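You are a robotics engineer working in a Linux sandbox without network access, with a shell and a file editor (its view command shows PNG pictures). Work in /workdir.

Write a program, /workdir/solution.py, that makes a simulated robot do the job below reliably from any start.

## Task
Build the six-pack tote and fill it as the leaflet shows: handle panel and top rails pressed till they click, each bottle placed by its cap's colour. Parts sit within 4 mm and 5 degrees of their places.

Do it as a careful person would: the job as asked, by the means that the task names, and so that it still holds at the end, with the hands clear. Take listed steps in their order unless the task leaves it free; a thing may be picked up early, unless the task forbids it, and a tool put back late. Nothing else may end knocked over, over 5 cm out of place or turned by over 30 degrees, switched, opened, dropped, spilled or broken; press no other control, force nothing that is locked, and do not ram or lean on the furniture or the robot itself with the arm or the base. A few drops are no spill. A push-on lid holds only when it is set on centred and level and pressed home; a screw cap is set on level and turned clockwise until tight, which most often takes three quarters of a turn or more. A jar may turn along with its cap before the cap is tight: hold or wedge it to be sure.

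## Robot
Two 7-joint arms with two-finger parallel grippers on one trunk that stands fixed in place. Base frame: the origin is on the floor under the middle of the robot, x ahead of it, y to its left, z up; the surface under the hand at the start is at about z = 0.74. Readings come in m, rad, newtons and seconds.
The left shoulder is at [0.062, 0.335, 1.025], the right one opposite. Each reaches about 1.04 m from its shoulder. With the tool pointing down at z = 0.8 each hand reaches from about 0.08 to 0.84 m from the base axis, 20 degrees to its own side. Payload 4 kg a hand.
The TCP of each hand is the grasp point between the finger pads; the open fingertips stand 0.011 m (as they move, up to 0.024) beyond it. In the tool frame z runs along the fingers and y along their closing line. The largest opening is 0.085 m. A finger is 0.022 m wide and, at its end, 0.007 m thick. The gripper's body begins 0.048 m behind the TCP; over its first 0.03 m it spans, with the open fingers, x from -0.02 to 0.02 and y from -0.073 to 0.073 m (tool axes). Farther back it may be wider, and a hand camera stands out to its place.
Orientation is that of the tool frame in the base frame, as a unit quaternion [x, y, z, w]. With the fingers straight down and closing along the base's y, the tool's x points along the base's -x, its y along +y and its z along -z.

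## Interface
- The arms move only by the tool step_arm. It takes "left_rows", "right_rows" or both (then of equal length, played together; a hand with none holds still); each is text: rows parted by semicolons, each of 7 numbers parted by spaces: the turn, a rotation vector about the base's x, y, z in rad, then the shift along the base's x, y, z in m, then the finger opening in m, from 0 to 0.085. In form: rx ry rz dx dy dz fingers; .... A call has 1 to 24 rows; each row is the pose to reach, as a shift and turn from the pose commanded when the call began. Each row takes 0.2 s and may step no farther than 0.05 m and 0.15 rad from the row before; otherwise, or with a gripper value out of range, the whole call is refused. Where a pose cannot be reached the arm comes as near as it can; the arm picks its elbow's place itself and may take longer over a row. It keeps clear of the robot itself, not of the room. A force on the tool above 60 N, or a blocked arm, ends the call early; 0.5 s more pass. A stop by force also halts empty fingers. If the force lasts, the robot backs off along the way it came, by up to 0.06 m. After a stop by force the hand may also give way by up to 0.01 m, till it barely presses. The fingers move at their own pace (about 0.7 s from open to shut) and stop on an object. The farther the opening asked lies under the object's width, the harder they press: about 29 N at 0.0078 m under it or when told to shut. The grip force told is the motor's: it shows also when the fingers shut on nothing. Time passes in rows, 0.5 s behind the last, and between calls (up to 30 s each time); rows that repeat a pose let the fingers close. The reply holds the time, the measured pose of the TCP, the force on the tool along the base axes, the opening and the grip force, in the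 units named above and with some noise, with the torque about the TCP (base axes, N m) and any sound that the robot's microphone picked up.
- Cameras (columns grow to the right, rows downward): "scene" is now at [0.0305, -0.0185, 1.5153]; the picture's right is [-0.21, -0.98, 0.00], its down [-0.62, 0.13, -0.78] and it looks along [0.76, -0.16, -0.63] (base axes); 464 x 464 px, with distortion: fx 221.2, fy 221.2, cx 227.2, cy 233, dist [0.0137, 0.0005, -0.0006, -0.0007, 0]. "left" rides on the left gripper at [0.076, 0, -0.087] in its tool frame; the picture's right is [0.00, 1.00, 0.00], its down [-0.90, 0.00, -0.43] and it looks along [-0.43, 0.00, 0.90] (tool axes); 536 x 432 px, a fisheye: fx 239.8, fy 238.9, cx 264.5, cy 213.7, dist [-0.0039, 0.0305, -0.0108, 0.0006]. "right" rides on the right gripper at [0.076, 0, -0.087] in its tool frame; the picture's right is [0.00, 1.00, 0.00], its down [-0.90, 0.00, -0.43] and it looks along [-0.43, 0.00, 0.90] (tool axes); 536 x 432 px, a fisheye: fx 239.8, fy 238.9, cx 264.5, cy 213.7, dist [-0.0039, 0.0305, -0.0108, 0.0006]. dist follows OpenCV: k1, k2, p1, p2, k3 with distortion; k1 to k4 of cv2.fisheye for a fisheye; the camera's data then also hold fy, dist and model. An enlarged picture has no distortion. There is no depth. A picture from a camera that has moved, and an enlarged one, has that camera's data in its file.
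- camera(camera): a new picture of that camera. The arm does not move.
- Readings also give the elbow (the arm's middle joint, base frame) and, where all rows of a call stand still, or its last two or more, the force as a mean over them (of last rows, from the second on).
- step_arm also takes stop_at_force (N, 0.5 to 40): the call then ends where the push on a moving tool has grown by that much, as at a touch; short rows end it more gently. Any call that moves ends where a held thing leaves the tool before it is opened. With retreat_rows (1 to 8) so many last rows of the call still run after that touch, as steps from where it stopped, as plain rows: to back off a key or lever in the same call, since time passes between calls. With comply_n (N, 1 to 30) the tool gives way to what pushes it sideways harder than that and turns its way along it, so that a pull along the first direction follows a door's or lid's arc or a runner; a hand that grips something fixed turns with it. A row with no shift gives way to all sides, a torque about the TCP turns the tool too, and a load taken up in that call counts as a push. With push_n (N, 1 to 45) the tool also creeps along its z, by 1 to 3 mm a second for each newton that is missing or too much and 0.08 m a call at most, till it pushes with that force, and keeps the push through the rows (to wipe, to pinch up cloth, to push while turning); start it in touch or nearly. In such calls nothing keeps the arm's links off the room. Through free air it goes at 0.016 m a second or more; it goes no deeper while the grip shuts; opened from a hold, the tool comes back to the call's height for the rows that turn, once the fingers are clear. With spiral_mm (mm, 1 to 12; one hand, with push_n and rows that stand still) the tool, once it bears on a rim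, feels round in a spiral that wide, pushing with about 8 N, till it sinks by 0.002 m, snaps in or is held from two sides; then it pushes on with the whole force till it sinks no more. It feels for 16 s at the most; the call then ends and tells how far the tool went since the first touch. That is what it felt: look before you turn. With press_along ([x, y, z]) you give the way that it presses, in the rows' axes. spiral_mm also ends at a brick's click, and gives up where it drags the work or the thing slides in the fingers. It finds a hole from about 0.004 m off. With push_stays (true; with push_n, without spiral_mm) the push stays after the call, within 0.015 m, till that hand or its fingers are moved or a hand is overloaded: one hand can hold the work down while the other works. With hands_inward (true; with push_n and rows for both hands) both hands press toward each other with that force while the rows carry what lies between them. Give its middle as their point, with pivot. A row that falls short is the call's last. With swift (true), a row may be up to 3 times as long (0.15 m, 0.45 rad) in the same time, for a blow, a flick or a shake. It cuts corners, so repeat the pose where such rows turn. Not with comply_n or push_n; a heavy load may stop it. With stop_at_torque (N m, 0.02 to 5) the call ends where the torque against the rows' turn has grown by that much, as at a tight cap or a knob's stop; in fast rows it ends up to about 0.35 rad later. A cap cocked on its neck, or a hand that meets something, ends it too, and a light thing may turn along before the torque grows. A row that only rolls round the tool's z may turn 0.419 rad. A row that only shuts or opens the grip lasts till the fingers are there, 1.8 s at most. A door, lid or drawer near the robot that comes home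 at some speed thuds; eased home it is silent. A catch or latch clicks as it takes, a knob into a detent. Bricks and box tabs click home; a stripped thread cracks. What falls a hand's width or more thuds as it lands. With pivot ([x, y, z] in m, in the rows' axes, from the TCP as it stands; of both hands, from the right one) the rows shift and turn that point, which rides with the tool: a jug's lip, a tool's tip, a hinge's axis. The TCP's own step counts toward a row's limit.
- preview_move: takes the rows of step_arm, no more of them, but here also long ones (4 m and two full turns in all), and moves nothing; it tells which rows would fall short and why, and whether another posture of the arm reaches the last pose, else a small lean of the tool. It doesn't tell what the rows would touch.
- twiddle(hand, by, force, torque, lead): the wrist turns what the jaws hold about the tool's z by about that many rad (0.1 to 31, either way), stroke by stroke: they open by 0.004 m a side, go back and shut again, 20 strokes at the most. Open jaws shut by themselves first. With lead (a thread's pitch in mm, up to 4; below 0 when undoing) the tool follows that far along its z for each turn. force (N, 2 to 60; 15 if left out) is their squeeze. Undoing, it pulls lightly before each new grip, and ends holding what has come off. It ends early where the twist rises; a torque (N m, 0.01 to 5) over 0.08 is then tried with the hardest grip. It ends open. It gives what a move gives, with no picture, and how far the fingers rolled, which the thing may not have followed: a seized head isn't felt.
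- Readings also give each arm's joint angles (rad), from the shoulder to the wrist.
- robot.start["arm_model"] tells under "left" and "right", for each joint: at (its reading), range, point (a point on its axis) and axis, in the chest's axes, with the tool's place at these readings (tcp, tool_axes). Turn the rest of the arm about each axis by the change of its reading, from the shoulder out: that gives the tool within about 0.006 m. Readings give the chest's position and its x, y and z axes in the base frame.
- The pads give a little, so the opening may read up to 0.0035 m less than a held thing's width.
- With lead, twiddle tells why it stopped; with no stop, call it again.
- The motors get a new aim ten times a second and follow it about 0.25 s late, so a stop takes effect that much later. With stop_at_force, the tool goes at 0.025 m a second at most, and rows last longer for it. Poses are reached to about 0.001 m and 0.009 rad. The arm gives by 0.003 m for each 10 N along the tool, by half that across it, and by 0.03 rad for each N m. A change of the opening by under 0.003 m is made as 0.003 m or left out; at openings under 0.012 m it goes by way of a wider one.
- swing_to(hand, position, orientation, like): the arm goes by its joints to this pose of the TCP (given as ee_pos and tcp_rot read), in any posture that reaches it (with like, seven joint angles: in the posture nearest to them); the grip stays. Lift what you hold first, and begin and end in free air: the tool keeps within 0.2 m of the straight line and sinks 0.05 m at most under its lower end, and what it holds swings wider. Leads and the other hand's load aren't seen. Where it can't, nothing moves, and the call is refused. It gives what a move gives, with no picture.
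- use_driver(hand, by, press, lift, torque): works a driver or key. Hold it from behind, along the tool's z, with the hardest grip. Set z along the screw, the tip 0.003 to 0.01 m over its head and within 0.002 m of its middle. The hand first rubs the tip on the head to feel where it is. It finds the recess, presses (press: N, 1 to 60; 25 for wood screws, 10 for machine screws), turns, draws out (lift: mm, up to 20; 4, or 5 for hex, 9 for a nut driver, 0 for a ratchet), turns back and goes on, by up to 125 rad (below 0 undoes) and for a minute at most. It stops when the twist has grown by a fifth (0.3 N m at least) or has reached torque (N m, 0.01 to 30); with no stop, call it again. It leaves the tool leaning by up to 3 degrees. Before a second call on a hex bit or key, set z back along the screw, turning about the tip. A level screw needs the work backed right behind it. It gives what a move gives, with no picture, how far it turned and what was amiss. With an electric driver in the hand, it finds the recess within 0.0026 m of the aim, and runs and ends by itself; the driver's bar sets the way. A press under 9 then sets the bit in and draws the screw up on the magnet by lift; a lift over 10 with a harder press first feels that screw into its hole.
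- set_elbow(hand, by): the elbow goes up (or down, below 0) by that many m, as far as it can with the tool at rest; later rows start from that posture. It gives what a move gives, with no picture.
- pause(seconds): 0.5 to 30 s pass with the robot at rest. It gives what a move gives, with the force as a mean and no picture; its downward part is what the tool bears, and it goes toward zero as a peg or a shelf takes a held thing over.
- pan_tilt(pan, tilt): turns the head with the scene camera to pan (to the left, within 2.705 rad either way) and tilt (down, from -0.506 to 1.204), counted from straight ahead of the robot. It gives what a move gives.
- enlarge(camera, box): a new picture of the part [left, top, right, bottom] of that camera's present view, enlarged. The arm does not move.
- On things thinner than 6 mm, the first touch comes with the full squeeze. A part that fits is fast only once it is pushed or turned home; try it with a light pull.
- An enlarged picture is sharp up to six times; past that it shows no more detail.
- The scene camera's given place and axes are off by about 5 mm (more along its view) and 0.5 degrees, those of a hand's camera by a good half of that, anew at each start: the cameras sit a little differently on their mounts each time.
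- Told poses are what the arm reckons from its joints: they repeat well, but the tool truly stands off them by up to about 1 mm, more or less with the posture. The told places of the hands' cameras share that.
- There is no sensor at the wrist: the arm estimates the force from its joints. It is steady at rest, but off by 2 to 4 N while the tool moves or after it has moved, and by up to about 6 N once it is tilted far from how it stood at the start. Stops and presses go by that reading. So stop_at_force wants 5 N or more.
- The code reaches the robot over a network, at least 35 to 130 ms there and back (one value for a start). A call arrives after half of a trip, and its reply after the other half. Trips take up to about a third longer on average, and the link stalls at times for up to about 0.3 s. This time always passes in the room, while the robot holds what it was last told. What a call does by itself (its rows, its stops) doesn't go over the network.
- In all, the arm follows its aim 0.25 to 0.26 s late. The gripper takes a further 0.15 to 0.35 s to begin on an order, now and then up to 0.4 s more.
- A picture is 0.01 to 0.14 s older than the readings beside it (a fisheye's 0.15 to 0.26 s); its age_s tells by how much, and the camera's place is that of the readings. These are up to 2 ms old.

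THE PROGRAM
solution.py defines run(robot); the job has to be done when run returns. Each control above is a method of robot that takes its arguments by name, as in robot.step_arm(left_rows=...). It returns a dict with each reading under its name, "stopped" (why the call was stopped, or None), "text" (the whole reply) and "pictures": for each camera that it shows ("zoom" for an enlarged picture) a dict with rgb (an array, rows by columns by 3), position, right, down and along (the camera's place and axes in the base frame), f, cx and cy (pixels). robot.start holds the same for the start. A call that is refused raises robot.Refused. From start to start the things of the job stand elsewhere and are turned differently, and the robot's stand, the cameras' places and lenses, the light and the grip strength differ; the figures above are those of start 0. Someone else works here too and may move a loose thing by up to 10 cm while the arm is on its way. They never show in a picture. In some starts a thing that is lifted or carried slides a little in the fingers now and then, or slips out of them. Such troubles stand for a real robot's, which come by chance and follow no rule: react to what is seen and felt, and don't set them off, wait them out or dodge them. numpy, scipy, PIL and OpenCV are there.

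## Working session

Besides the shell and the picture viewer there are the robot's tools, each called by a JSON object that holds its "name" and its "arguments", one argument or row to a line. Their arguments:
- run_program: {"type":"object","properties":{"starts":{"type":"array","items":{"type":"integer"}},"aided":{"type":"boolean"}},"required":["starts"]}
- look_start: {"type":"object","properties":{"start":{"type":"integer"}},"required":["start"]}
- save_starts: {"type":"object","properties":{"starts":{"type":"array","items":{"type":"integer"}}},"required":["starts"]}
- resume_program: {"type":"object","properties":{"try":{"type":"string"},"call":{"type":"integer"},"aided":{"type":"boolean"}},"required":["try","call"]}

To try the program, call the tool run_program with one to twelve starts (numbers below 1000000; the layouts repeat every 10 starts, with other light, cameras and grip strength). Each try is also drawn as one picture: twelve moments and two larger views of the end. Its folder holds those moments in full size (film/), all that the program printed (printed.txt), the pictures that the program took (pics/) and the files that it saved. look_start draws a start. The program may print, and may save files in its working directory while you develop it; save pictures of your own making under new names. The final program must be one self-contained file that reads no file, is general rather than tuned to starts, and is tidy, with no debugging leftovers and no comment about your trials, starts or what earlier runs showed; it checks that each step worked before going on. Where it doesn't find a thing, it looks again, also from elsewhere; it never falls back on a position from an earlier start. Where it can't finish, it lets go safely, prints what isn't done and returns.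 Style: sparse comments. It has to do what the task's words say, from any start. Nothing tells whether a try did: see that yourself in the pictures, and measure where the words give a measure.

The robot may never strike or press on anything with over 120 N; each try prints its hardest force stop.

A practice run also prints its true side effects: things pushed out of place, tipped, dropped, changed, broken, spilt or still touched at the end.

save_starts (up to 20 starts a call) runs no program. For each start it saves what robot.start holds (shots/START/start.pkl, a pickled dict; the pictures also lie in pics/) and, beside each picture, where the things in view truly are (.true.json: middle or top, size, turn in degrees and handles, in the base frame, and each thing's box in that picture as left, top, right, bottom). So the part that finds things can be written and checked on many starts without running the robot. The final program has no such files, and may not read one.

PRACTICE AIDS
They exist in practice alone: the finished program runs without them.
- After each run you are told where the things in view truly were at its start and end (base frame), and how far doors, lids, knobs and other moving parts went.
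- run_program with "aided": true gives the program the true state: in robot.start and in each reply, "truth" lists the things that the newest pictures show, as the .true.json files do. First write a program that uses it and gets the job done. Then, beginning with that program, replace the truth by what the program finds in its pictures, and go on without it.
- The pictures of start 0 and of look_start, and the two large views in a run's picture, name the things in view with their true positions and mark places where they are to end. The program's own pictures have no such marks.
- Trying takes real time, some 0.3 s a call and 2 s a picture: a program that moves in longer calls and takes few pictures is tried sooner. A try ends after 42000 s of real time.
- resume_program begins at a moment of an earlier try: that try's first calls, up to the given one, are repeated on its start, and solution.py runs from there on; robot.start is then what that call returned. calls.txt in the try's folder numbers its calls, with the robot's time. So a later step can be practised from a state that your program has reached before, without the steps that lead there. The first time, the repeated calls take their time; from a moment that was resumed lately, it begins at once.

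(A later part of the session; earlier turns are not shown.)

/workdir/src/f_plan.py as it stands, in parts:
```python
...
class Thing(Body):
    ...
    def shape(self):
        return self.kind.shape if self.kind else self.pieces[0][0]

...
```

```bash
cd /workdir; cat src/h_job.py | sed -n 520,982p
```

```text
        self.approach(thing, plan)
        arm, T = plan.arm, thing.T @ plan.grasp
        arm.move(raised(T, 0.012), speed=0.005, stop_at_force=8)
        if pressing:
            self.draw(arm, T, step)
        else:
            arm.move(T, speed=0.003, stop_at_force=6)
            arm.move(shifted(arm.aim, step + 0.01 * unit(step)), speed=0.005, stop_at_force=12)
            arm.move(shifted(arm.aim, -0.005 * unit(step)), raised(arm.aim, 0.06), speed=0.01)
        thing.origin, thing.T = thing.T, shifted(thing.T, step)
        self.lose(thing)

    def stand_up(self, bottle):
        """Raises a bottle that has fallen over by its neck, with its foot on the table."""
        known, axis = self.around(bottle), bottle.T[:3, 2]
        relief, hinge = Relief(known, self.height), unit(np.cross(axis, UP))

        def way(step):
            for share in np.linspace(0, 1, 10)[1:]:
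                turned = Rotation.from_rotvec(share * math.acos(axis[2]) * hinge).as_matrix()
                T = pose(bottle.T[:3, 3] + share * step, turned @ bottle.T[:3, :3])
                yield raised(T, relief.rise(apply(T, bottle.shape.wires)[None])[0] + 2 * MM)

        clear, steps = self.clearance(known[:-1]), np.c_[grid(np.zeros(2), 0.18, 0.03), np.zeros(169)]
        steps = [step for step in steps if clear(bottle.T[:3, 3] + step) > 0.045 and step @ axis >= 2 * abs(step @ hinge)]
        for step in sorted(steps, key=lambda step: np.linalg.norm(step) + 3 * max(bottle.T[0, 3] + step[0] - 0.75, 0))[:12]:
            poses = list(way(step))
            upright = Stage([(poses[-1], 0)], known, [bottle.kind.wide], 0.03)
            for plan in islice(self.plans(grasps(bottle.kind), self.standing(bottle), upright), 12):
                if all(plan.arm.slack(T @ plan.grasp) > 0 and gap(hand_at(T @ plan.grasp, 0.03), known) > 2 * MM for T in poses):
                    note("STAND", plan.arm.name, plan.cost, step / MM, bottle.T @ plan.grasp)
                    self.approach(bottle, plan)
                    self.close_on(bottle, plan)
                    plan.arm.carry(*[between(bottle.T @ inv(plan.start), np.eye(4), s) @ T for s, T in zip(np.linspace(0, 1, 9), poses)], speed=0.012)
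                    plan.arm.carry(raised(poses[-1], -3 * MM), speed=0.003, stop_at_force=6)
                    self.release(plan.arm)
                    bottle.origin = bottle.T
                    return self.lose(bottle)
        raise Trouble(f"the {bottle.name} lies where no hand gets at it")

    def retrieve(self, thing, last):
        """Gets a fallen part back into a hand, held by its top edge, fit for the last stage."""
        for _ in range(4):
            self.review()
            if thing.round and thing.T[2, 2] < 0.9:
                self.stand_up(thing)
                continue
            plan = self.choose(grasps(thing.kind), self.standing(thing), last)
            if plan:
                note("DIRECT", plan.arm.name, plan.cost)
                bound = inv(self.floor.T) @ plan.goal
                self.take(thing, plan)
                if max(apart(inv(plan.arm.hold), plan.grasp)) < 8:
                    thing.bound, thing.fallen = bound, False
                    return
                return self.hand_over(plan.arm, last)
            if thing.round:
                plan = self.choose(grasps(thing.kind), self.standing(thing), anywhere())
                if not plan:
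                    break
                self.take(thing, plan)
                self.set_aside(plan.arm)
                continue
            options = []
            for plan in islice(self.pickings(thing, [(thing.T, 0)]), 80):
                if len(options) < 6 and all(plan.arm is not other.arm or apart(plan.grasp, other.grasp)[1] > 25
                                            or apart(plan.grasp, other.grasp)[0] > 40 for _, other in options):
                    then = self.meeting(thing, plan.arm, plan.grasp, plan.widths[1], last)
                    options.append((plan.cost + (then.cost if then else 99), plan))
            note("options", np.array([cost for cost, _ in options]))
            cost, plan = min(options, key=lambda option: option[0], default=(99, None))
            if cost < 90:
                note("PICK", plan.arm.name, plan.cost, plan.widths[1] / MM, thing.T @ plan.grasp)
                self.take(thing, plan)
                return self.hand_over(plan.arm, last)
            self.drag(thing)
        raise Trouble(f"the {thing.name} cannot be taken up again")

    def lay_rails(self):
        """Sees that the hands are empty and that the loose rails lie flat on the table."""
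        if self.holder:
            self.set_aside(self.holder)
        self.review()
        for rail in self.loose(TOP_RAIL):
            if rail.fallen:
                self.retrieve(rail, self.free_spots(rail, [turn("z", yaw) for yaw in range(0, 360, 30)], TOP_RAIL.thickness))
                self.put_down(self.holder, self.floor.T @ rail.bound)

    # ------------------------------------------------------------ fitting parts

    def place_of(self, kind, seat):
        """The pose of a seat, going by the end panels where they hold the part."""
        T = self.floor.T @ seat
        ends = {t.seat[1, 3] > 0: t.T @ inv(t.seat) for t in self.things if t.kind is END_PANEL and t.seat is not None}
        if kind is TOP_RAIL:
            return ends[seat[1, 3] > 0] @ seat
        if kind in GROOVED:
            a, b = (apply(ends[side > 0], (seat[0, 3], side * END_AT * MM, WALL * MM)) for side in (-1, 1))
            along = (b - a) * np.sign(seat[1, 0])
            return flat(*(a + b)[:2] / 2, T[2, 3], np.arctan2(along[1], along[0]) / DEG)
        return T

    def watch(self, holder, goal):
        """Brings the other hand's camera to where it best sees the held part meet the tote."""
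        arm, held = self.other(holder), holder.load
        marks = self.marks(held, goal)
        holder_eye = self.eyes.place(holder.name)[:3, 3]
        things = pieces_of(self.things) + holder.pieces()
        seen = [~hidden(holder_eye, points, things, -0.7 * MM) for points in marks]
        standing = self.around() + holder.pieces() + holder.pieces(goal @ inv(holder.hold))
        options = []
        for target, heading, lean, distance in product([p.mean(0) for p in marks[::2]], range(0, 360, 20), (20, 35, 50, 65, 78), (0.1, 0.16)):
            T = pose(target, pointing(heading, lean)) @ pose((-0.03, 0, -distance))
            if arm.slack(T) > 0.02 and not arm.swivel(T):
                camera = T @ self.eyes.riding[arm.name]
                mark = 0
                for points, known in zip(marks, seen):
                    sight = unit(points - camera[:3, 3])
                    fresh = np.linalg.norm(np.cross(sight, unit(points - holder_eye)), axis=1)
                    shown = ~hidden(camera[:3, 3], points, things + hand_at(T, arm.width)[:1], -0.7 * MM) & (sight @ camera[:3, 2] > 0.7)
                    mark += np.sqrt(np.sum(shown * np.where(known, fresh, 1.3) / np.linalg.norm(points - camera[:3, 3], axis=1)))
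                options.append((mark - abs(arm.twist(T)) / 40, T))
        tries = 0
        for _, T in sorted(options, key=lambda option: -option[0]):
            if gap(arm.pieces(T), standing, 0.035) > 0.03 and tries < 8:
                tries += 1
                if route(arm, T, self.around() + holder.pieces()):
                    note("watch", T)
                    try:
                        return self.travel(arm, T)
                    except Trouble:
                        self.park(arm)

    def marks(self, held, goal):
        """Points of the held part, and of the tote, round each end of the edge that goes in first."""
        own, tote = (np.vstack([apply(T, shape.wires) for shape, T in pieces])
                     for pieces in (held.placed(), pieces_of(self.family(self.floor))))
        half, marks = held.shape.hull[:, 0].max(), []
        for side in (-1, 1):
            spot = apply(self.over(held.kind, goal, 0), (side * half, 0, 0))
            for points in (own, tote):
                marks.append(points[np.argsort(np.linalg.norm(points - spot, axis=1))[:40:2]])
        return marks

    def sight(self, thing, goal, reach, holder=None):
        """Measures the tote and a part over or in it, in the same pictures."""
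        tote = [t for t in self.family(self.floor) if t is not thing]
        marks = np.vstack(self.marks(thing, goal))
        views = [self.eyes.look("scene", np.vstack([thing.corners(), together(tote).corners()]))]
        for name, arm in self.arms.items():
            if not arm.resting:
                eye = self.eyes.place(name)[:3, 3]
                shown = marks[~hidden(eye, marks, pieces_of(self.things) + hand_at(arm.T, arm.width)[:1], -0.7 * MM)]
                views.append(self.eyes.look(name, shown if reach < 5 and len(shown) > 8 else None, 0.02))
        doubt = spread(3, 3, 3, 2, 2, 0.001) if thing.round else IN_HAND if holder else spread(1.5, 1.5, 2, 1, 1, 1)
        for again in (False, True):
            grip = pose(inv(thing.T)[:3] @ holder.T[:, 3]) if holder else np.eye(4)
            body = Body([(shape, inv(grip) @ T) for shape, T in thing.pieces], thing.T @ grip, doubt)
            whole = together(tote, ON_TABLE * 0.5)
            fit(views, [whole, body], self.around(thing, *tote), (reach, 2, 1.2), CAMERA_DOUBT)
            note("sight", whole.support, whole.seen, body.support, body.seen, offset(self.floor.T, whole.T) / spread(1, 1, 1, 1, 1, 1),
                 offset(thing.T @ grip, body.T) / spread(1, 1, 1, 1, 1, 1))
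            if body.support > 0.78 or whole.support < 0.55 or thing.round or again:
                break
            self.match(thing, views, [thing.T] + (self.swung(holder, range(-33, 34, 6)) if holder else [
                raised(tilted(thing.T, (0, 0, 0), pitch), height) for pitch, height in product((-9, -4, 0, 4, 9), (0.012, 0.03))]))
        if min(whole.support, body.support) < 0.5:
            return False
        put(tote, whole.T)
        ends = [t for t in tote if t.kind is END_PANEL]
        if holder and thing.kind in GROOVED + (TOP_RAIL,):
            bodies = [Body(END, self.floor.T @ t.seat, IN_TOTE) for t in ends]
            fit(views, bodies + [body], self.around(thing, *ends), (2, 1.2))
            for end, fitted in zip(ends, bodies):
                end.T = fitted.T
        thing.T = body.T @ inv(grip)
        if holder:
            holder.hold = inv(holder.T) @ thing.T
        return True

    def arrive(self, arm, T):
        """Brings the load down to a pose, again and again till it is there exactly."""
        foot = arm.load.shape.hull
        foot = foot[foot[:, 2] < foot[:, 2].min() + MM]
        for _ in range(4):
            arm.carry(shifted(T, 7 * MM * UP), T, T, speed=0.004)
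            miss = np.abs(apply(T, foot) - apply(arm.load.T, foot))[:, :2].max()
            if miss < 0.35 * MM:
                break

    def off_seat(self, thing, T):
        """How far the corners of a part, or a bottle's middle, are off their places: sideways, and the highest."""
        corners = thing.shape.ball[0][None] if thing.round else thing.shape.hull
        misses = apply(thing.T, corners) - apply(T, corners)
        return np.linalg.norm(misses[:, :2], axis=1).max(), misses[:, 2].max()

    def thread(self, arm, seat, shake):
        """Sets a slat or the handle panel into the grooves, one end after the other; tells whether both are in."""
        thing = arm.load
        side = np.sign(apply(inv(thing.T), self.eyes.place(arm.name)[:3, 3])[0] - inv(arm.hold)[0, 3])
        corner = np.array([side * 107.5 * MM, 0, 0])

        def at(height, inward, tilt):
            T = self.over(thing.kind, self.place_of(thing.kind, seat), height)
            return tilted(T @ pose((-side * inward * MM, 0, 0)), corner, side * tilt)

        self.arrive(arm, at(3, 1.5, 2.6))
        if not self.sight(thing, self.place_of(thing.kind, seat), 2, arm):
            return False
        self.arrive(arm, at(2, 1.5, 2.6))
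        sway = np.array([0, 1, 0, -1] * 3) * shake
        first_end = [at(0.5 - 0.4 * i, 1.5, 2.6) @ pose((0, s, 0)) for i, s in enumerate(sway)]
        second_end = [tilted(at(-4.5, -1.3, 1.3 - 0.11 * i), corner, s / 0.215 / DEG, "z") for i, s in enumerate(sway)]
        if not arm.carry(*first_end, at(-4.5, 1.5, 2.6), stop_at_force=8):
            arm.carry(at(-4.5, -1.3, 2.6), at(-4.5, -1.3, 1.5), *second_end, at(-5, -1, 0), speed=0.003, stop_at_force=10)
        note("thread", offset(at(0, 0, 0), thing.T) / spread(1, 1, 1, 1, 1, 1))
        return self.sight(thing, self.place_of(thing.kind, seat), 8, arm) and self.off_seat(thing, at(-2, 0, 0))[1] < 0

    def aim_at(self, arm, seat):
        """Brings a part that goes in straight to just over its seat; tells whether it was seen there."""
        kind = arm.load.kind
        self.arrive(arm, self.over(kind, self.place_of(kind, seat), 4))
        seen = self.sight(arm.load, self.place_of(kind, seat), 2, arm)
        if seen:
            self.arrive(arm, self.over(kind, self.place_of(kind, seat), 3))
        return seen

    def insert(self, arm, seat):
        thing, kind = arm.load, arm.load.kind

        def over(height):
            return self.over(kind, self.place_of(kind, seat), height)

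        aside = 0.012 * thing.round * np.sign(seat[0, 3]) * self.floor.T[:3, 0]
        self.travel(arm, shifted(over(20), aside) @ inv(arm.hold), 0.03)
        self.watch(arm, self.place_of(kind, seat))
        for attempt in range(5):
            goal, shake = self.place_of(kind, seat), min(attempt, 2) * 0.7 * MM
            if not self.sight(thing, goal, 12, arm):
                self.find(self.floor)
                if not self.gauge(arm):
                    thing.bound = None
                raise Trouble(f"the {kind.name} is not seen over the tote")
            if not attempt:
                stood = self.floor.T
            room = gap(hand_at(self.floor.T @ seat @ inv(arm.hold), arm.width), self.around(thing))
            note("room", room / MM, apart(stood, self.floor.T)[0])
            if room < -MM or apart(stood, self.floor.T)[0] > 10:
                thing.bound = None
                raise Trouble(f"the {kind.name} needs another grip")
            if self.thread(arm, seat, shake) if kind in GROOVED else self.aim_at(arm, seat):
                goal = self.place_of(kind, seat)
                feel = [over(0.5 - 0.15 * i) @ pose(shake * about(2, 0.9 * i)[:, 0]) for i in range(18)]
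                arm.carry(*feel if shake and kind not in GROOVED else (), raised(goal, -MM), speed=0.004, stop_at_force=10)
                note("down", offset(goal, thing.T) / spread(1, 1, 1, 1, 1, 1), arm.force)
                if self.sight(thing, goal, 8, arm):
                    sideways, high = self.off_seat(thing, self.place_of(kind, seat))
                    note("seat", sideways / MM, high / MM)
                    if sideways < 3 * MM and high < (7 if kind in CLICKING else 3.2) * MM or self.hangs(thing, goal):
                        return
            arm.move(raised(arm.aim, (over(14) - thing.T)[2, 3]), speed=0.008)
        raise Trouble(f"the {kind.name} does not go in")

    def hangs(self, thing, T):
        """Whether a slat is well inside both grooves, and only has to go farther down."""
        corners = apply(inv(T) @ thing.T, thing.shape.hull) - thing.shape.hull
        return (thing.kind in (PLAIN, NAMED) and np.abs(corners[:, 1]).max() < 2.5 * MM and np.abs(corners[:, 0]).max() < 8 * MM
                and (T[2, 3] - self.floor.T[2, 3]) + corners[:, 2].max() < (WALL - 8) * MM)

    def touch(self, thing, along):
        """Brings the closed fingertips just over a place on a part's top edge; tells the arm and the pose at which they touch."""
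        holds = [(fingertips_at((along + aside, 0, thing.kind.top), heading, lean), lean / 20 + 20 * abs(aside))
                 for heading, lean, aside in product(range(0, 360, 90), (0, 8, 16, 24), (0, -0.012, 0.012))]
        plan = self.choose(holds, Stage([(thing.T, 0)], self.around(thing), [0], 0.03), anywhere())
        if not plan:
            raise Trouble(f"no hand gets at the {thing.name}")
        arm = plan.arm
        self.park(self.other(arm))
        arm.grip(0)
        self.travel(arm, raised(thing.T @ plan.grasp, 0.03))
        self.check(thing)
        arm.move(raised(thing.T @ plan.grasp, 0.012), speed=0.005)
        return arm, thing.T @ plan.grasp

    def tamp(self, thing):
        """Pushes down the higher end of a part that has stuck short of its seat."""
        seat, half = self.floor.T @ thing.seat, thing.shape.hull[:, 0].max()
        along = 0.65 * half * np.sign(thing.T[2, 0]) * (abs(thing.T[2, 0]) > 0.01)
        arm, touch = self.touch(thing, along)
        high = (apply(thing.T, (along, 0, 0)) - seat[:3, 3])[2]
        arm.move(raised(touch, -high - 4 * MM), speed=0.003, stop_at_force=14 + 4 * min(self.setbacks, 4))
        note("tamped", along, high / MM, (arm.T - touch)[:3, 3] / MM)
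        thing.T = between(thing.T, seat, np.clip((touch - arm.T)[2, 3] / max(high, MM), 0, 1))
        arm.move(raised(touch, 0.03), speed=0.01)

    def press(self, thing):
        """Presses a part home till it clicks."""
        self.review()
        arm, touch = self.touch(thing, (0, 0.03, -0.03)[self.setbacks % 3])
        force = arm.force
        arm.move(raised(touch, -0.008), speed=0.002, stop_at_force=6)
        for _ in range(14):
            stopped = arm.move(raised(arm.aim, -4 * MM), speed=0.002)
            if self.clicks() or stopped or (arm.force - force)[2] > 50 or (touch - arm.T)[2, 3] > 0.014:
                break
        note("pressed", (arm.T - touch)[:3, 3] / MM, arm.force - force, self.clicks())
        arm.move(raised(touch, 0.04), speed=0.01)
        if not self.clicks():
            raise Trouble(f"the {thing.name} does not click")

    def clicks(self):
        return sum("snap" in sound or "click" in sound for arm in self.arms.values() for sound in arm.heard)

    def check(self, thing):
        """Tells whether a part is down in its seat; one that is not even in line with it counts as fallen."""
        if not self.sight(thing, self.floor.T @ thing.seat, 5):
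            self.find(self.floor)
            if not self.sight(thing, self.floor.T @ thing.seat, 8):
                self.lose(thing)
                raise Trouble(f"the {thing.name} is not in its place")
        seat = self.floor.T @ thing.seat
        sideways, high = self.off_seat(thing, seat)
        note("CHECK", thing.name, offset(seat, thing.T) / spread(1, 1, 1, 1, 1, 1))
        if sideways < 4.5 * MM and high < (7 if thing.kind in CLICKING and not self.clicks() else 3.5) * MM:
            thing.T = seat
            return True
        if not self.hangs(thing, seat) and (sideways > 6 * MM or high > 9 * MM):
            thing.base, thing.seat, thing.fallen = None, None, True
            raise Trouble(f"the {thing.name} does not sit in its place")
        return False

    def fetch(self, kind, last, relays=2):
        """Picks up a part of this kind in a grip that suits its seat."""
        self.review()
        for thing in self.loose(kind):
            if thing.fallen:
                return self.retrieve(thing, last())
        stage = last()
        options = [(self.choose(grasps(kind), self.standing(thing), stage), thing) for thing in self.loose(kind)]
        plan, thing = min((pair for pair in options if pair[0]), key=lambda pair: pair[0].cost, default=(None, None))
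        if kind in BOTTLES.values() and relays and not (plan and by_neck(plan.grasp)):
            if any(self.bring_near(bottle, stage) for bottle in sorted(self.loose(kind), key=lambda bottle: bottle.T[0, 3])):
                return self.fetch(kind, last, relays - 1)
        if not plan:
            self.make_room()
            raise Trouble(f"no {kind.name} can be brought to its place")
        note("PLAN", kind.name, plan.arm.name, plan.cost, plan.start @ plan.grasp, plan.goal @ plan.grasp)
        bound = inv(self.floor.T) @ plan.goal
        self.take(thing, plan)
        thing.bound = bound

    def sitting(self, seat):
        return next((t for t in self.things if t.seat is not None and apart(t.seat, seat)[0] < 1), None)

    def missing(self):
        return [(kind, seat) for kind, seat in self.steps if not (self.sitting(seat) and self.sitting(seat).fitted)]

    def fit_next(self):
        """Takes the next part to its seat, going on from wherever an earlier attempt ended."""
        def last():
            return self.seated(kind, self.floor.T @ seat, self.around(*(t for t in self.loose(kind) if t.fallen), self.holder and self.holder.load))

        kind, seat = self.missing()[0]
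        if not self.sitting(seat):
            if self.holder and self.holder.load.kind is not kind:
                self.set_aside(self.holder)
            if not self.holder:
                self.fetch(kind, last)
            elif self.setbacks % 3 == 2:
                self.holder.load.bound = None
            if self.holder.load.bound is None:
                self.hand_over(self.holder, last())
            arm, thing = self.holder, self.holder.load
            for each in self.arms.values():
                each.heard = []
            self.insert(arm, thing.bound)
            self.release(arm)
            thing.base, thing.seat = self.floor, thing.bound
        thing = self.sitting(seat)
        if not self.check(thing):
            self.tamp(thing)
        elif kind in CLICKING and not self.clicks():
            self.press(thing)
        else:
            thing.fitted = True
            return
        if not self.check(thing):
            raise Trouble(f"the {thing.name} is not down in its seat")
        thing.fitted = kind not in CLICKING or self.clicks() > 0

    def inspect(self):
        """With the hands clear, looks from all sides whether the rails and the bottles have stayed in their places."""
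        self.park_free()
        self.find(self.floor)
        tote = self.family(self.floor)
        views = [self.eyes.look("scene", together(tote).corners())]
        for arm in self.arms.values():
            with suppress(Trouble):
                self.peer(arm, raised(self.floor.T, 0.1)[:3, 3], -70 * arm.side, 40, 0.26)
                views.append(self.eyes.look(arm.name))
            self.park(arm)
        self.measure(tote, views)
        for thing in tote:
            if thing.round or thing.kind is TOP_RAIL:
                body = Body(thing.pieces, thing.T, spread(2, 2, 2, 1, 1, 0.001 if thing.round else 1))
                fit(views, [body], self.around(thing), (6, 2, 1.2), spacing=4)
                note("final", thing.name, body.support, body.seen, offset(thing.T, body.T) / spread(1, 1, 1, 1, 1, 1))
                if body.seen > 60 and (body.support < 0.35 or body.support > 0.7 and apart(body.T, thing.T)[0] > 4):
                    thing.fitted = False

    def persist(self, step):
        """Tries a step again for as long as that makes sense."""
        for self.setbacks in range(16):
            try:
                if isinstance(self.trouble, Slipped):
                    arm, self.trouble = self.trouble.arm, None
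                    self.slipped(arm)
                return step()
            except (Trouble, self.robot.Refused) as trouble:
                note("AGAIN", trouble)
                self.trouble = trouble
        raise self.trouble

    def prepare(self):
        self.persist(self.survey)
        colours = self.persist(self.read_leaflet)
        self.steps = WOODWORK + RAILS + [(BOTTLES[colours[i]], CELLS[i]) for i in (1, 0, 2, 4, 3, 5)]
        self.persist(self.make_room)

    def build(self):
        for _ in range(2 * len(self.steps)):
            self.persist(self.fit_next)
            if not self.missing():
                self.persist(self.inspect)
            if not self.missing():
                return
        raise Trouble("parts keep coming out of their places")

    def let_go(self):
        """Puts down what is still in a hand, and takes the hands away."""
        for arm in self.arms.values():
            with suppress(Trouble, self.robot.Refused):
                if arm.load:
                    self.set_aside(arm)
            with suppress(Trouble, self.robot.Refused):
                if arm.load:
                    arm.move(raised(arm.aim, self.height - arm.load.corners()[:, 2].min()), speed=0.004, stop_at_force=6)
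                    self.release(arm)
            arm.load = None
            with suppress(Trouble, self.robot.Refused):
                self.park(arm)


def run(robot):
    job = Job(robot)
    try:
        job.prepare()
        job.build()
        print("The tote is built and filled.")
    except (Trouble, robot.Refused) as trouble:
        print(f"Stopped, as {trouble}. Not in place:", ", ".join(kind.name for kind, _ in job.missing()) or "all parts")
    finally:
        job.let_go()
```

```bash
cd /workdir; python3 -c "
import cv2,numpy as np
ims=[cv2.imread('/tmp/dry/%d.png'%s) for s in (116,139,146)]
print([i.shape for i in ims])
im=np.vstack(ims); f=1500/max(im.shape[:2]); cv2.imwrite('/tmp/three.png',cv2.resize(im,None,fx=f,fy=f,interpolation=cv2.INTER_AREA))"; head -30 /tmp/dry/139.txt; echo; tail -25 /tmp/dry/116.txt
```

```text
[(476, 1680, 3), (476, 1680, 3), (476, 1680, 3)]
work place [615.6 -164.7 756.0|0.00 0.00 -6.81]
approach top rail 1 1 [0. 0. 0. 0. 0. 0.]
took 18.00 0.00 [-0.  0.  0. -0.  0.  0.]
approach top rail 1 1 [0. 0. 0. 0. 0. 0.]
took 18.00 0.00 [ 0.  0.  0. -0.  0.  0.]
approach top rail 1 1 [0. 0. 0. 0. 0. 0.]
took 18.00 0.00 [ 0.  0.  0. -0.  0. -0.]
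approach top rail 1 1 [0. 0. 0. 0. 0. 0.]
took 18.00 0.00 [ 0.  0.  0. -0.  0. -0.]
approach floor 1 1 [0. 0. 0. 0. 0. 0.]
pushed floor True [827.2 -200.6 757.1|180.00 -20.00 -6.81] [615.6 -164.7 756.0|0.00 0.00 -6.81] [615.6 -164.7 756.0|0.00 0.00 -6.81]
work place [615.6 -164.7 756.0|0.00 0.00 -6.81]
approach top rail 1 1 [0. 0. 0. 0. 0. 0.]
took 18.00 0.00 [ 0.  0.  0. -0.  0.  0.]
approach top rail 1 1 [0. 0. 0. 0. 0. 0.]
took 18.00 0.00 [ 0.  0.  0. -0.  0.  0.]
approach top rail 1 1 [0. 0. 0. 0. 0. 0.]
took 18.00 0.00 [ 0.  0.  0. -0.  0. -0.]
approach top rail 1 1 [0. 0. 0. 0. 0. 0.]
took 18.00 0.00 [ 0.  0.  0. -0.  0. -0.]
approach top rail 1 1 [ 0.  0.  0.  0.  0. -0.]
pushed top rail True [967.6 -235.1 758.5|180.00 -41.00 13.10] [769.3 -224.3 740.0|0.00 0.00 63.10] [769.3 -224.3 740.0|0.00 0.00 63.10]
approach top rail 1 1 [-0.  0.  0.  0.  0. -0.]
took 18.00 0.10 [-0.  0.  0. -0.  0.  0.]
work place [615.6 -164.7 756.0|0.00 0.00 -6.81]
approach top rail 1 1 [0. 0. 0. 0. 0. 0.]
took 18.00 0.00 [ 0.  0.  0. -0.  0.  0.]
approach top rail 1 1 [0. 0. 0. 0. 0. 0.]
took 18.00 0.00 [ 0.  0.  0.  0.  0. -0.]
approach top rail 1 1 [0. 0. 0. 0. 0. 0.]

approach top rail 1 1 [ 0. -0.  0.  0.  0. -0.]
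took 18.00 0.00 [-0.  0.  0.  0.  0. -0.]
approach top rail 1 1 [ 0.  0.  0.  0.  0. -0.]
took 18.00 0.00 [ 0.  0.  0.  0.  0. -0.]
approach top rail 1 1 [ 0. -0.  0.  0.  0. -0.]
took 18.00 0.00 [ 0.  0.  0.  0.  0. -0.]
approach top rail 1 1 [ 0.  0.  0.  0.  0. -0.]
took 18.00 0.00 [ 0.  0.  0.  0.  0. -0.]
AGAIN no plain slat can be brought to its place
Traceback (most recent call last):
  File "/workdir/dev/dry.py", line 93, in dry
    job.persist(job.make_room); job.build(); job.let_go()
                                ~~~~~~~~~^^
  File "/workdir/src/h_job.py", line 914, in build
    self.persist(self.fit_next)
    ~~~~~~~~~~~~^^^^^^^^^^^^^^^
  File "/workdir/dev/dry.py", line 80, in persist
    return _persist(self,once)
  File "/workdir/src/h_job.py", line 900, in persist
    return step()
  File "/workdir/dev/dry.py", line 77, in once
    if len(seen)>4: raise RuntimeError('gave up: '+seen[-1])
                    ^^^^^^^^^^^^^^^^^^^^^^^^^^^^^^^^^^^^^^^^
RuntimeError: gave up: no plain slat can be brought to its place
```

View /tmp/three.png

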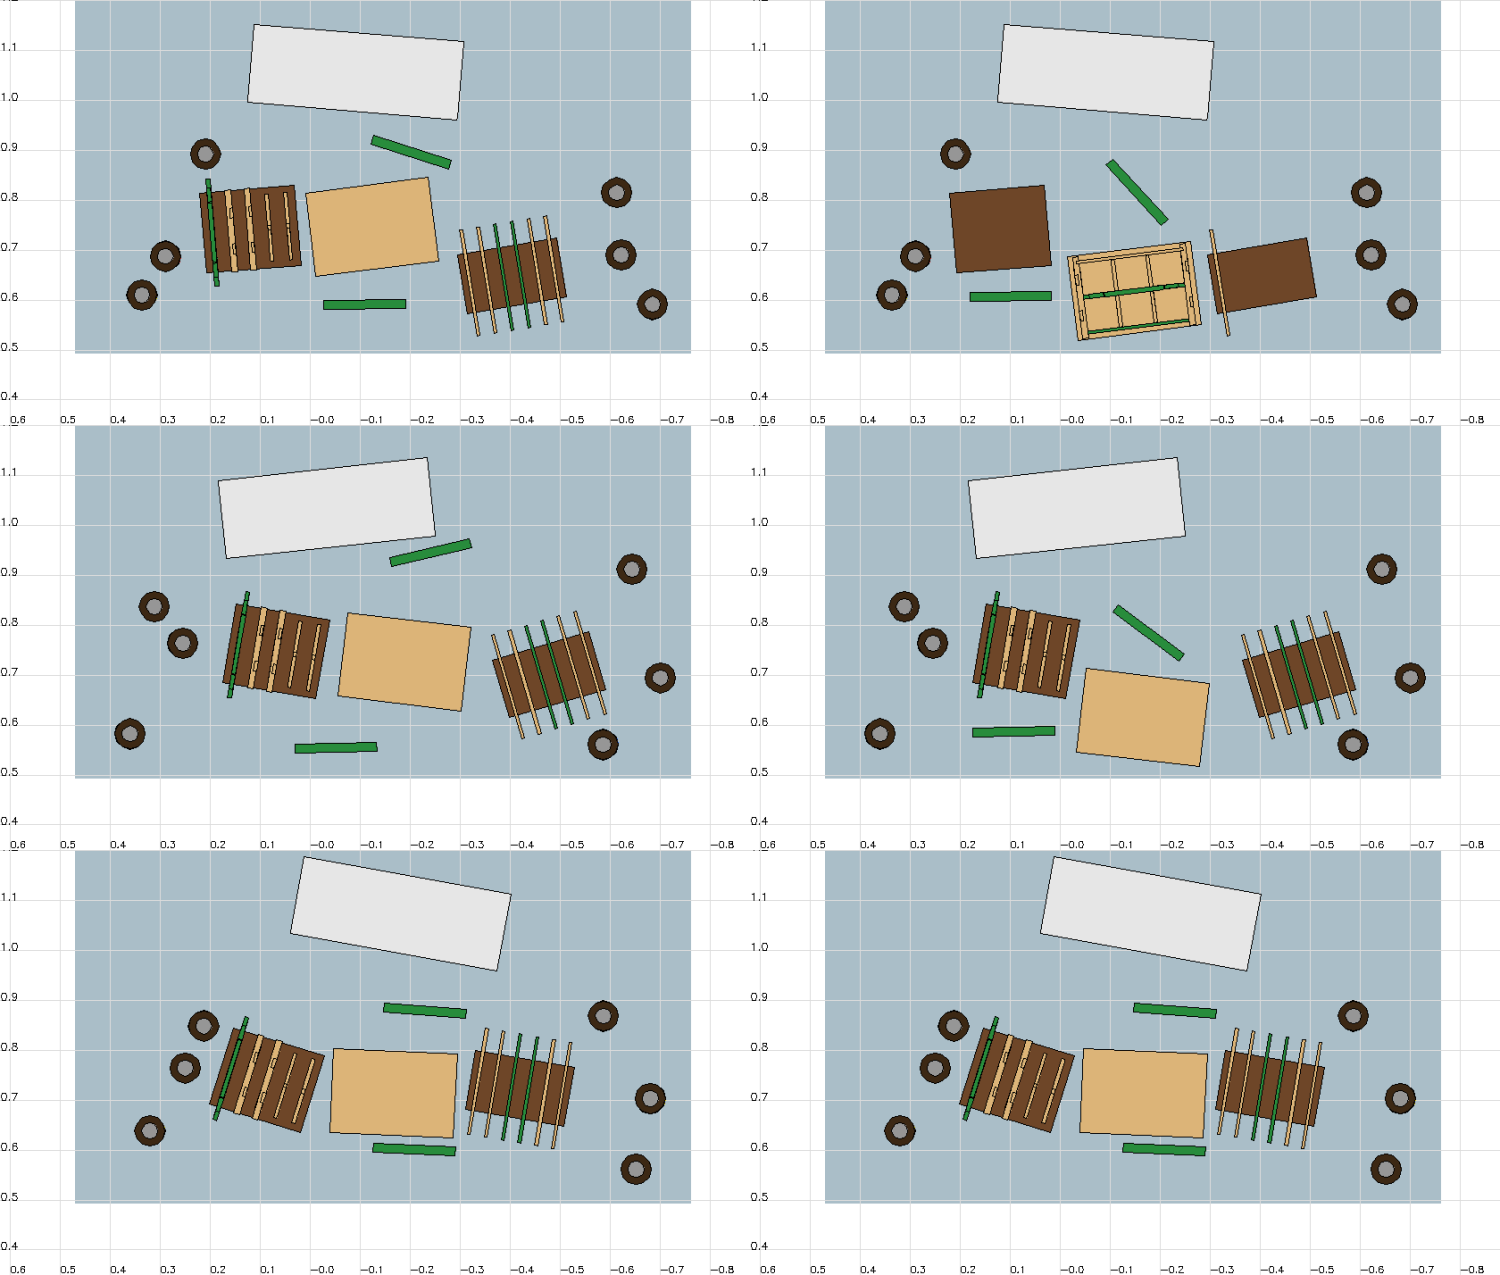

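```bash
cd /workdir; cat src/f_plan.py; cat /tmp/b.py
```

```text
# ---------------------------------------------------------------- the things of the job, grasps and routes

class Kind:
    """A sort of part: its thickness, the top edge by which it is taken, and how far over the floor it first meets the tote.

    Spans are places (x, z, axis, width) where the fingers can also close across its edges.
    """

    def __init__(self, name, shape, thickness, top, half_edge, entry, spans=()):
        self.name, self.shape, self.spans = name, shape, spans
        self.thickness, self.top, self.half_edge, self.entry = (x * MM for x in (thickness, top, half_edge, entry))
        self.wide, self.loose = self.thickness + np.array((12, 6) if half_edge else (24, 14)) * MM


def across(places, z, width):
    return [(x, z, 2, width) for x in sorted({*places, *(-x for x in places)})]


SLAT_SPANS = across((0, 25, 50, 75, 95), SLAT_HEIGHT / 2, SLAT_HEIGHT)
END_PANEL = Kind("end panel", END, 12, WALL, 84, TONGUE, [(x, WALL + z, 0, 20) for x in (-TENON_AT, TENON_AT) for z in (12, 14)])
CROSS_DIVIDER = Kind("divider", DIVIDER, 6, 70, 60, TONGUE, across((62.5, 66), 35, 70))
HANDLE_PANEL = Kind("handle panel", HANDLE, 8, 205, 48, WALL, across((0, 14, 26), 194.5, 21) + [(0, -12.5, 0, 44)])
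PLAIN = Kind("plain slat", PLAIN_SLAT, 6, SLAT_HEIGHT, 48, WALL, SLAT_SPANS)
NAMED = Kind("name slat", NAME_SLAT, 6, SLAT_HEIGHT, 48, WALL, SLAT_SPANS)
TOP_RAIL = Kind("top rail", RAIL, 18, RAIL_HEIGHT, 48, WALL + 12, across((0, 15, 58, 70), RAIL_HEIGHT / 2, RAIL_HEIGHT))
BOTTLES = {c: Kind(c + "-capped bottle", bottle_shape(c), 29, BOTTLE_HEIGHT, 0, WALL + RAIL_HEIGHT) for c in CAPS}
ROOMY = 8 * MM
Plan = namedtuple("Plan", "cost arm grasp start goal widths")
PAD = np.array(list(product(np.linspace(-9, 9, 5), [0], np.linspace(-12, 22, 9)))) * MM


class Thing(Body):
    """Something on the table; base is the thing that it stands in, and seat its place in the tote.

    A held part is bound for a seat once its grip suits that. Origin and trace are its last pose and picture at rest.
    """

    def __init__(self, name, pieces, T, kind=None, base=None):
        super().__init__(pieces, T)
        self.name, self.kind, self.base = name, kind, base
        self.seat, self.bound, self.origin = None, None, self.T
        self.fallen, self.fitted, self.trace = False, False, ()

    @property
    def shape(self):
        return self.kind.shape if self.kind else self.pieces[0][0]

    @property
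    def away(self):
        """How a hand comes to this thing."""
        return backed if self.fallen else raised

    @property
    def round(self):
        return self.kind in BOTTLES.values()


def part(kind, T, base=None):
    return Thing(kind.name, bottle_pieces(kind.shape.colour) if kind in BOTTLES.values() else kind.shape, T, kind, base)


def together(things, doubt=None):
    """One body made of several, in the frame of the first."""
    back = inv(things[0].T)
    return Body([(shape, back @ T) for thing in things for shape, T in thing.placed()], things[0].T, doubt)


def put(things, T):
    """Moves things as one till the first is at T."""
    change = T @ inv(things[0].T)
    for thing in things:
        thing.T = change @ thing.T


def pieces_of(things):
    return [piece for thing in things for piece in thing.placed()]


@cache
def grasps(kind):
    """Tool poses on a part, in its frame, each with a cost for how poorly it holds."""
    if kind in BOTTLES.values():
        on_neck = [(lean, z, abs(lean - 48) / 60) for lean, z in ((60, 196), (50, 195), (42, 196), (35, 197), (28, 196))]
        on_cap = [(lean, 214, 3) for lean in (10, 25, 40, 50)]
        return [(pose((0, 0, z * MM), pointing(heading, lean)), cost)
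                for heading, (lean, z, cost) in product(range(0, 360, 15), on_neck + on_cap)]
    found = []
    for heading, lean, along, depth in product((0, 180), (0, 7, 14, 21, 30, 40, 50), np.linspace(-1, 1, 13) * kind.half_edge,
                                               np.array([10, 14, 18, 26, 34]) * MM):
        tips = (24 * np.cos(lean * DEG) + 11 * np.sin(lean * DEG)) * MM
        T = pose((along, 0, kind.top + tips - depth), pointing(heading, lean))
        hold = kind.shape.holds(apply(T, PAD)).mean()
        if hold > 0.1 and depth < 0.6 * kind.top + 3 * MM and gap(hand_at(T, kind.wide), [(kind.shape, np.eye(4))]) > 3 * MM:
            found.append((T, 1.1 - 2 * min(hold, 0.55) + 6 * abs(along) + lean / 250))
    return found


def by_neck(grasp):
    """Whether a bottle that slides in this grasp is caught by its cap."""
    return grasp[2, 3] < 0.2


@cache
def pinches(kind):
    """Tool poses all round a flat part, for when it has fallen, by the width between the fingers."""
    shape, found = kind.shape, {kind.thickness: []}
    middle = shape.skin[0].mean(0)

    def add(width, T, cost, room):
        if gap(hand_at(T, width + 12 * MM), [(shape, np.eye(4))]) > room:
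            found.setdefault(width, []).append((T, cost + 4 * np.linalg.norm(apply(T, (0, 0, 0.015)) - middle)))

    for angle, roll, share, depth in product(range(0, 360, 20), (0, 180), np.linspace(0, 1, 7), (8 * MM, 13 * MM, 24 * MM)):
        R = turn("y", angle) @ pointing(0, 0, roll)
        x, _, z = (shape.wires @ R).T
        aside = x.min() + 8 * MM + share * (np.ptp(x) - 16 * MM)
        T = pose(R @ (aside, 0, z[np.abs(x - aside) < 11 * MM].min(initial=1) + depth - 24 * MM), R)
        hold = shape.holds(apply(T, PAD)).mean()
        if hold > 0.15:
            add(kind.thickness, T, 1.1 - 2 * min(hold, 0.55), 3 * MM)
    for (x, z, axis, width), face, lean, roll in product(kind.spans, (-1, 1), (0, -10, 10, -22, 22, -35, 35), (0, 180)):
        closing, inward = np.eye(3)[axis], face * np.eye(3)[1]
        R = np.array([np.cross(closing, inward), closing, inward]).T @ turn("y", lean) @ turn("z", roll)
        tip = np.array([x, 0, z]) * MM + inward * (kind.thickness / 2 - (1.4 + 11 * abs(np.sin(lean * DEG))) * MM)
        area = min(shape.holds(apply(pose(tip, R), np.array(list(product(range(-10, 11), [side * (width / 2 - 1.5)], np.arange(-12, 0) + 0.5))) * MM)).sum()
                   for side in (-1, 1))
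        if area > 22:
            add(width * MM, backed(pose(tip, R), fingertip(width) * MM), 0.3 + 25 / area + abs(lean) / 100, 0.5 * MM)
    return found


def backed(T, distance):
    return shifted(T, -distance * T[:3, 2])


def raised(T, distance):
    return shifted(T, distance * UP)


class Stage:
    """The poses, each with a cost, that a thing may have at one end of a move, and what stands round them.

    The hand comes and goes as away tells. Without swivels, the arm's reach is not asked. Heavy things are taken with a short lever.
    """

    def __init__(self, poses, obstacles, widths, rise, swivels=(0,), away=raised, least=1.2 * MM, heavy=False):
        self.poses, self.obstacles, self.widths, self.rise, self.swivels = poses, obstacles, widths, rise, swivels
        self.away, self.least, self.heavy, self.known = away, least, heavy, {}

    def reachable(self, arm, grasp):
        if not self.swivels:
            yield from self.poses
        for (T, cost), swivel in product(self.poses, self.swivels):
            slack = arm.slack(T @ grasp, swivel)
            slack = min(slack, arm.slack(self.away(T @ grasp, self.rise), swivel)) if slack > 0 else 0
            if slack > 0:
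                cost += swivel / 100 + (self.heavy and 2500 * max(arm.stretch(T @ grasp) - 0.62, 0) ** 2)
                beyond = max(-arm.side * (T[1, 3] + 0.1) - 0.1, 0)
                yield T, cost + 1.5 * max(1 - slack / 0.04, 0) ** 2 + abs(arm.twist(T @ grasp)) / 300 + 4 * beyond

    def room(self, T, grasp):
        key = id(T), id(grasp)
            room = ROOMY
            for width, distance in zip(self.widths + self.widths[:1] * 2, (0, 0, 0.02, 0.045)):
                room = gap(hand_at(self.away(T @ grasp, distance), width), self.obstacles, room) if room > 0 else room
            self.known[key] = room, T, grasp
        return self.known[key][0]


def anywhere(obstacles=(), widths=(0,), least=0):
    """A stage in the thing's own frame."""
    return Stage([(np.eye(4), 0)], obstacles, list(widths), 0, (), backed, least)


def plans(arms, holds, first, last):
    """Arms, grasps, starts and goals for a move, the cheapest first."""
    tick, stages = count(), (last, first)
    heap = sorted((cost, next(tick), 0, arm, grasp, ()) for arm, (grasp, cost) in product(arms, holds))
    budget = len(first.known) + len(last.known) + 1200
    while heap and len(first.known) + len(last.known) < budget:
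        cost, _, done, arm, grasp, poses = heappop(heap)
        if done == 4:
            yield Plan(cost, arm, grasp, *poses[::-1], first.widths)
        elif done < 2:
            for T, extra in stages[done].reachable(arm, grasp):
                heappush(heap, (cost + extra, next(tick), done + 1, arm, grasp, poses + (T,)))
        else:
            room = stages[done - 2].room(poses[done - 2], grasp)
            if stages[done - 2].swivels and room > 0:
                room = arm.elbow_room(poses[done - 2] @ grasp, stages[done - 2].obstacles, room)
            if room > stages[done - 2].least:
                heappush(heap, (cost + 2 * (1 - room / ROOMY) ** 2 - 0.55, next(tick), done + 1, arm, grasp, poses))


def route(arm, goal, obstacles):
    """Poses by which an arm gets to a goal with room for its hand and its load, which stays low; None if there is no way."""
    plenty, tier = (0.016, 0.012) if arm.load else (0.02, 0.04)
    sags = [] if not arm.load else [0, 0.012] if arm.load.round else [0]

    def room(T):
        load = [piece for sag in sags for piece in arm.load.placed(raised(T @ arm.hold, -sag))]
        return arm.elbow_room(T, obstacles, gap(hand_at(T, max(arm.opening, arm.width)) + load, obstacles, plenty))

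    def spare(stops, floor):
        least = plenty
        legs = [arm.way(A, B, np.linspace(0, 1, int(arm.length(A, B) / 0.02) + 2)[1:]) for A, B in zip(stops, stops[1:])]
        poses = [T for leg in legs for T in leg]
        if min(slack(T) for T in poses) < reach:
            return -1
        for i in np.random.default_rng(0).permutation(len(poses)):
            T = poses[i]
            allowed = min(tight + 0.1 * np.linalg.norm((T - end)[:2, 3]) for tight, end in ends)
            least = min(least, room(T) + max(plenty - allowed, 0))
            if least <= floor:
                break
        return least

    def over(T, height, pull):
        T = pose((*T[:2, 3], max(height, T[2, 3])), T[:3, :3])
        for _ in range(15):
            if arm.posture(T)[0] < LONGEST - 0.005:
                break
            T = shifted(T, 0.01 * pull)
        return T

    def slack(T):
        return max(arm.slack(T, swivel) for swivel in swivels)

    def hug(stops):
        """The same way, with its rise put off for as long as that saves height."""
        ground, A, B = stops[:3]
        poses, best, most = arm.way(A, B, np.linspace(0, 1, int(arm.length(A, B) / 0.015) + 2)), [A], 0.08
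        for drop in np.arange((A - ground)[2, 3], 0.025, -tier):
            lower = [raised(T, -drop) for T in poses]
            free = next((i for i, T in enumerate(lower) if room(T) < 0.85 * plenty or slack(T) < reach), len(poses)) - 1
            if free * drop > most:
                best, most = [lower[0], lower[free], poses[free]], free * drop
        return [ground] + best + stops[2:]

    def at_height(height):
        """Straight ways and bent ones; a load may also turn early or late, and does not swerve toward the table's edge."""
        for pull in (0, -30 * arm.side, 30 * arm.side):
            A, B = (over(T, height, turn("z", pull) @ (-1, 0, 0)) for T in (start, goal))
            yield [A, B, goal]
            middle = (A + B)[:2, 3] / 2
            places = [middle + (ahead, 0) for ahead in (-0.08, 0.08)]
            if arm.load:
                places = [np.maximum(place, (min(A[0, 3], B[0, 3]), -1)) for place in [middle] + places] + [(A[0, 3], B[1, 3]), (B[0, 3], A[1, 3])]
            for T, place in product(arm.way(A, B, (0.5, 0, 1) if arm.load else [0.5]), places) if not pull else ():
                yield [A, over(pose((*place, (A + B)[2, 3] / 2), T[:3, :3]), height, -np.eye(3)[0]), B, goal]

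    def by_joints():
        """Ways on which the wrist's joints turn evenly, for where a straight one would leave their range."""
        rng = np.random.default_rng(0)
        for lift in np.linspace(0, 0.3, 60):
            swivel = max(swivels)
            a, b = (np.r_[arm.wrist(T), arm.posture(T, swivel)[2][4:]] for T in (start, goal))
            a, b, c, d = a, *(q + np.r_[lift * (UP - rng.random() * unit(q[:3] - arm.shoulder)), 0, 0, 0] for q in (a, b)), b
            middle = (b + c) / 2 + lift * rng.normal(size=6) * (0.3, 0.3, 0.1, 1, 1, 1)
            steps = [q for p, r in zip((a, b, middle, c), (b, middle, c, d))
                     for q in np.linspace(p, r, int(np.abs(r - p) @ (5, 5, 5, 1.5, 1.5, 0.7)) + 2)[1:]]
            yield [arm.tool(q[:3], *q[3:], swivel) for q in steps[:-1]] + [goal]

    def by_chance():
        """Ways found by growing a tree of free legs from each end, toward ever higher places picked by chance."""
        rng, trees = np.random.default_rng(0), ([[start]], [[goal]])
        for most in np.linspace(0.1, 0.35, 700):
            share = np.clip(rng.uniform(-0.15, 1.15), 0, 1)
            T = arm.way(start, goal, [share])[0]
            if 0 < share < 1:
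                T[:2, 3] += rng.normal(size=2) * 0.07
                T[0, 3] = max(T[0, 3], min(start[0, 3], goal[0, 3]) - 0.02)
                T[:3, :3] = arm.way(start, goal, [np.clip(share + rng.normal() / 3, 0, 1)])[0][:3, :3]
            T = over(T, T[2, 3] + most * rng.random(), -np.eye(3)[0])
            nearest = [sorted(tree, key=lambda way: np.abs(way[-1] - T).sum(0) @ (0.1, 0.1, 0.1, 1))[:2] for tree in trees]
            legs = [next(([way + [T]] for way in ways if free([way[-1], T])), []) for ways in nearest]
            for tree, leg in zip(trees, legs):
                tree += leg
            if all(legs):
                stops = legs[0][0] + legs[1][0][-2::-1]
                for i in range(len(stops) - 2, 0, -1):
                    if free([stops[i - 1], stops[i + 1]]):
                        del stops[i]
                yield stops[1:]

    def free(stops):
        return spare(stops, 0.6 * plenty) > 0.6 * plenty

    def tidy(stops):
        return [B for A, B in zip([start] + stops, stops) if B is goal or max(apart(A, B)) > 1]

    start = arm.aim
    swivels = {0, arm.swivel(start), arm.swivel(goal)}
    reach = min(0, slack(start), slack(goal)) - 4 * MM
    ends = [(room(T), T) for T in (start, goal)]
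    if ends[1][0] < -2 * MM:
        return None
    ways = chain([[goal]], *map(at_height, min(start[2, 3], goal[2, 3]) + np.arange(0, 0.45, tier)))
    best, most = None, 0.002
    for stops in ways:
        least = spare([start] + tidy(stops), most)
        if least > most:
            best, most = stops, least
            if least > 0.85 * plenty:
                break
    if not best:
        return next((tidy(stops) for stops in chain(by_joints(), by_chance()) if free([start] + tidy(stops))), None)
    if arm.load and len(best) > 2:
        lower = hug(hug([start] + best)[::-1])[::-1][1:]
        if spare([start] + tidy(lower), 0.9 * most) > 0.9 * most:
            best = lower
    return tidy(best)


def midair(holds, load, obstacles, level):
    """A cost and a pose for a part in the air at which two arms, each given with its grasp, reach it; None if there is none."""
    middle = np.mean([grasp[:3, 3] for _, grasp in holds], 0)

    def at(R, place):
        return pose(place, R) @ pose(-middle)

    def ease(T):
        return min(arm.slack(backed(T @ grasp, distance)) for arm, grasp in holds for distance in (0, 0.07))

    turns = Rotation.random(3000, random_state=0).as_matrix()
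    for _, grasp in holds:
        tilts = (turns @ grasp[:3, :3])[:, 2]
        turns = turns[(tilts[:, 2] < -0.05) & (np.abs(tilts[:, 1]) < 0.85)]
    turns = sorted(turns, key=lambda R: -ease(at(R, (0.6, 0, level + 0.2))))[:12]
    options = [(3 * height - 25 * min(ease(T), 0.045) + 3 * abs(x - 0.66), T)
               for R, x, y, height in product(turns, (0.54, 0.6, 0.66, 0.72), (-0.2, -0.1, 0, 0.1), (0.12, 0.18, 0.24, 0.3))
               for T in [at(R, (x, y, level + height))] if ease(T) > 0.01]
    for cost, T in sorted(options, key=lambda option: option[0])[:150]:
        a, b = (arm.pieces(T @ grasp) for arm, grasp in holds)
        if gap(a + b + load.placed(T), obstacles) > 0.025 and min(gap(a[2:], b), gap(a, b[2:])) > 0.01:
            return cost + 1, T


import sys
exec(open('/workdir/dev/dry.py').read().split("if __name__")[0])
def ready(seed,upto=13):
    job=layout(seed); del LOG[:]; RISK.clear()
    job.floor.T=flat(.612,job.floor.T[1,3],job.floor.T[2,3],yaw_of(job.floor.T))
    for kind,seat in job.steps[:upto]:
        t=job.loose(kind)[0]; t.base,t.seat,t.fitted,t.T=job.floor,seat,True,job.floor.T@seat
    return job
```

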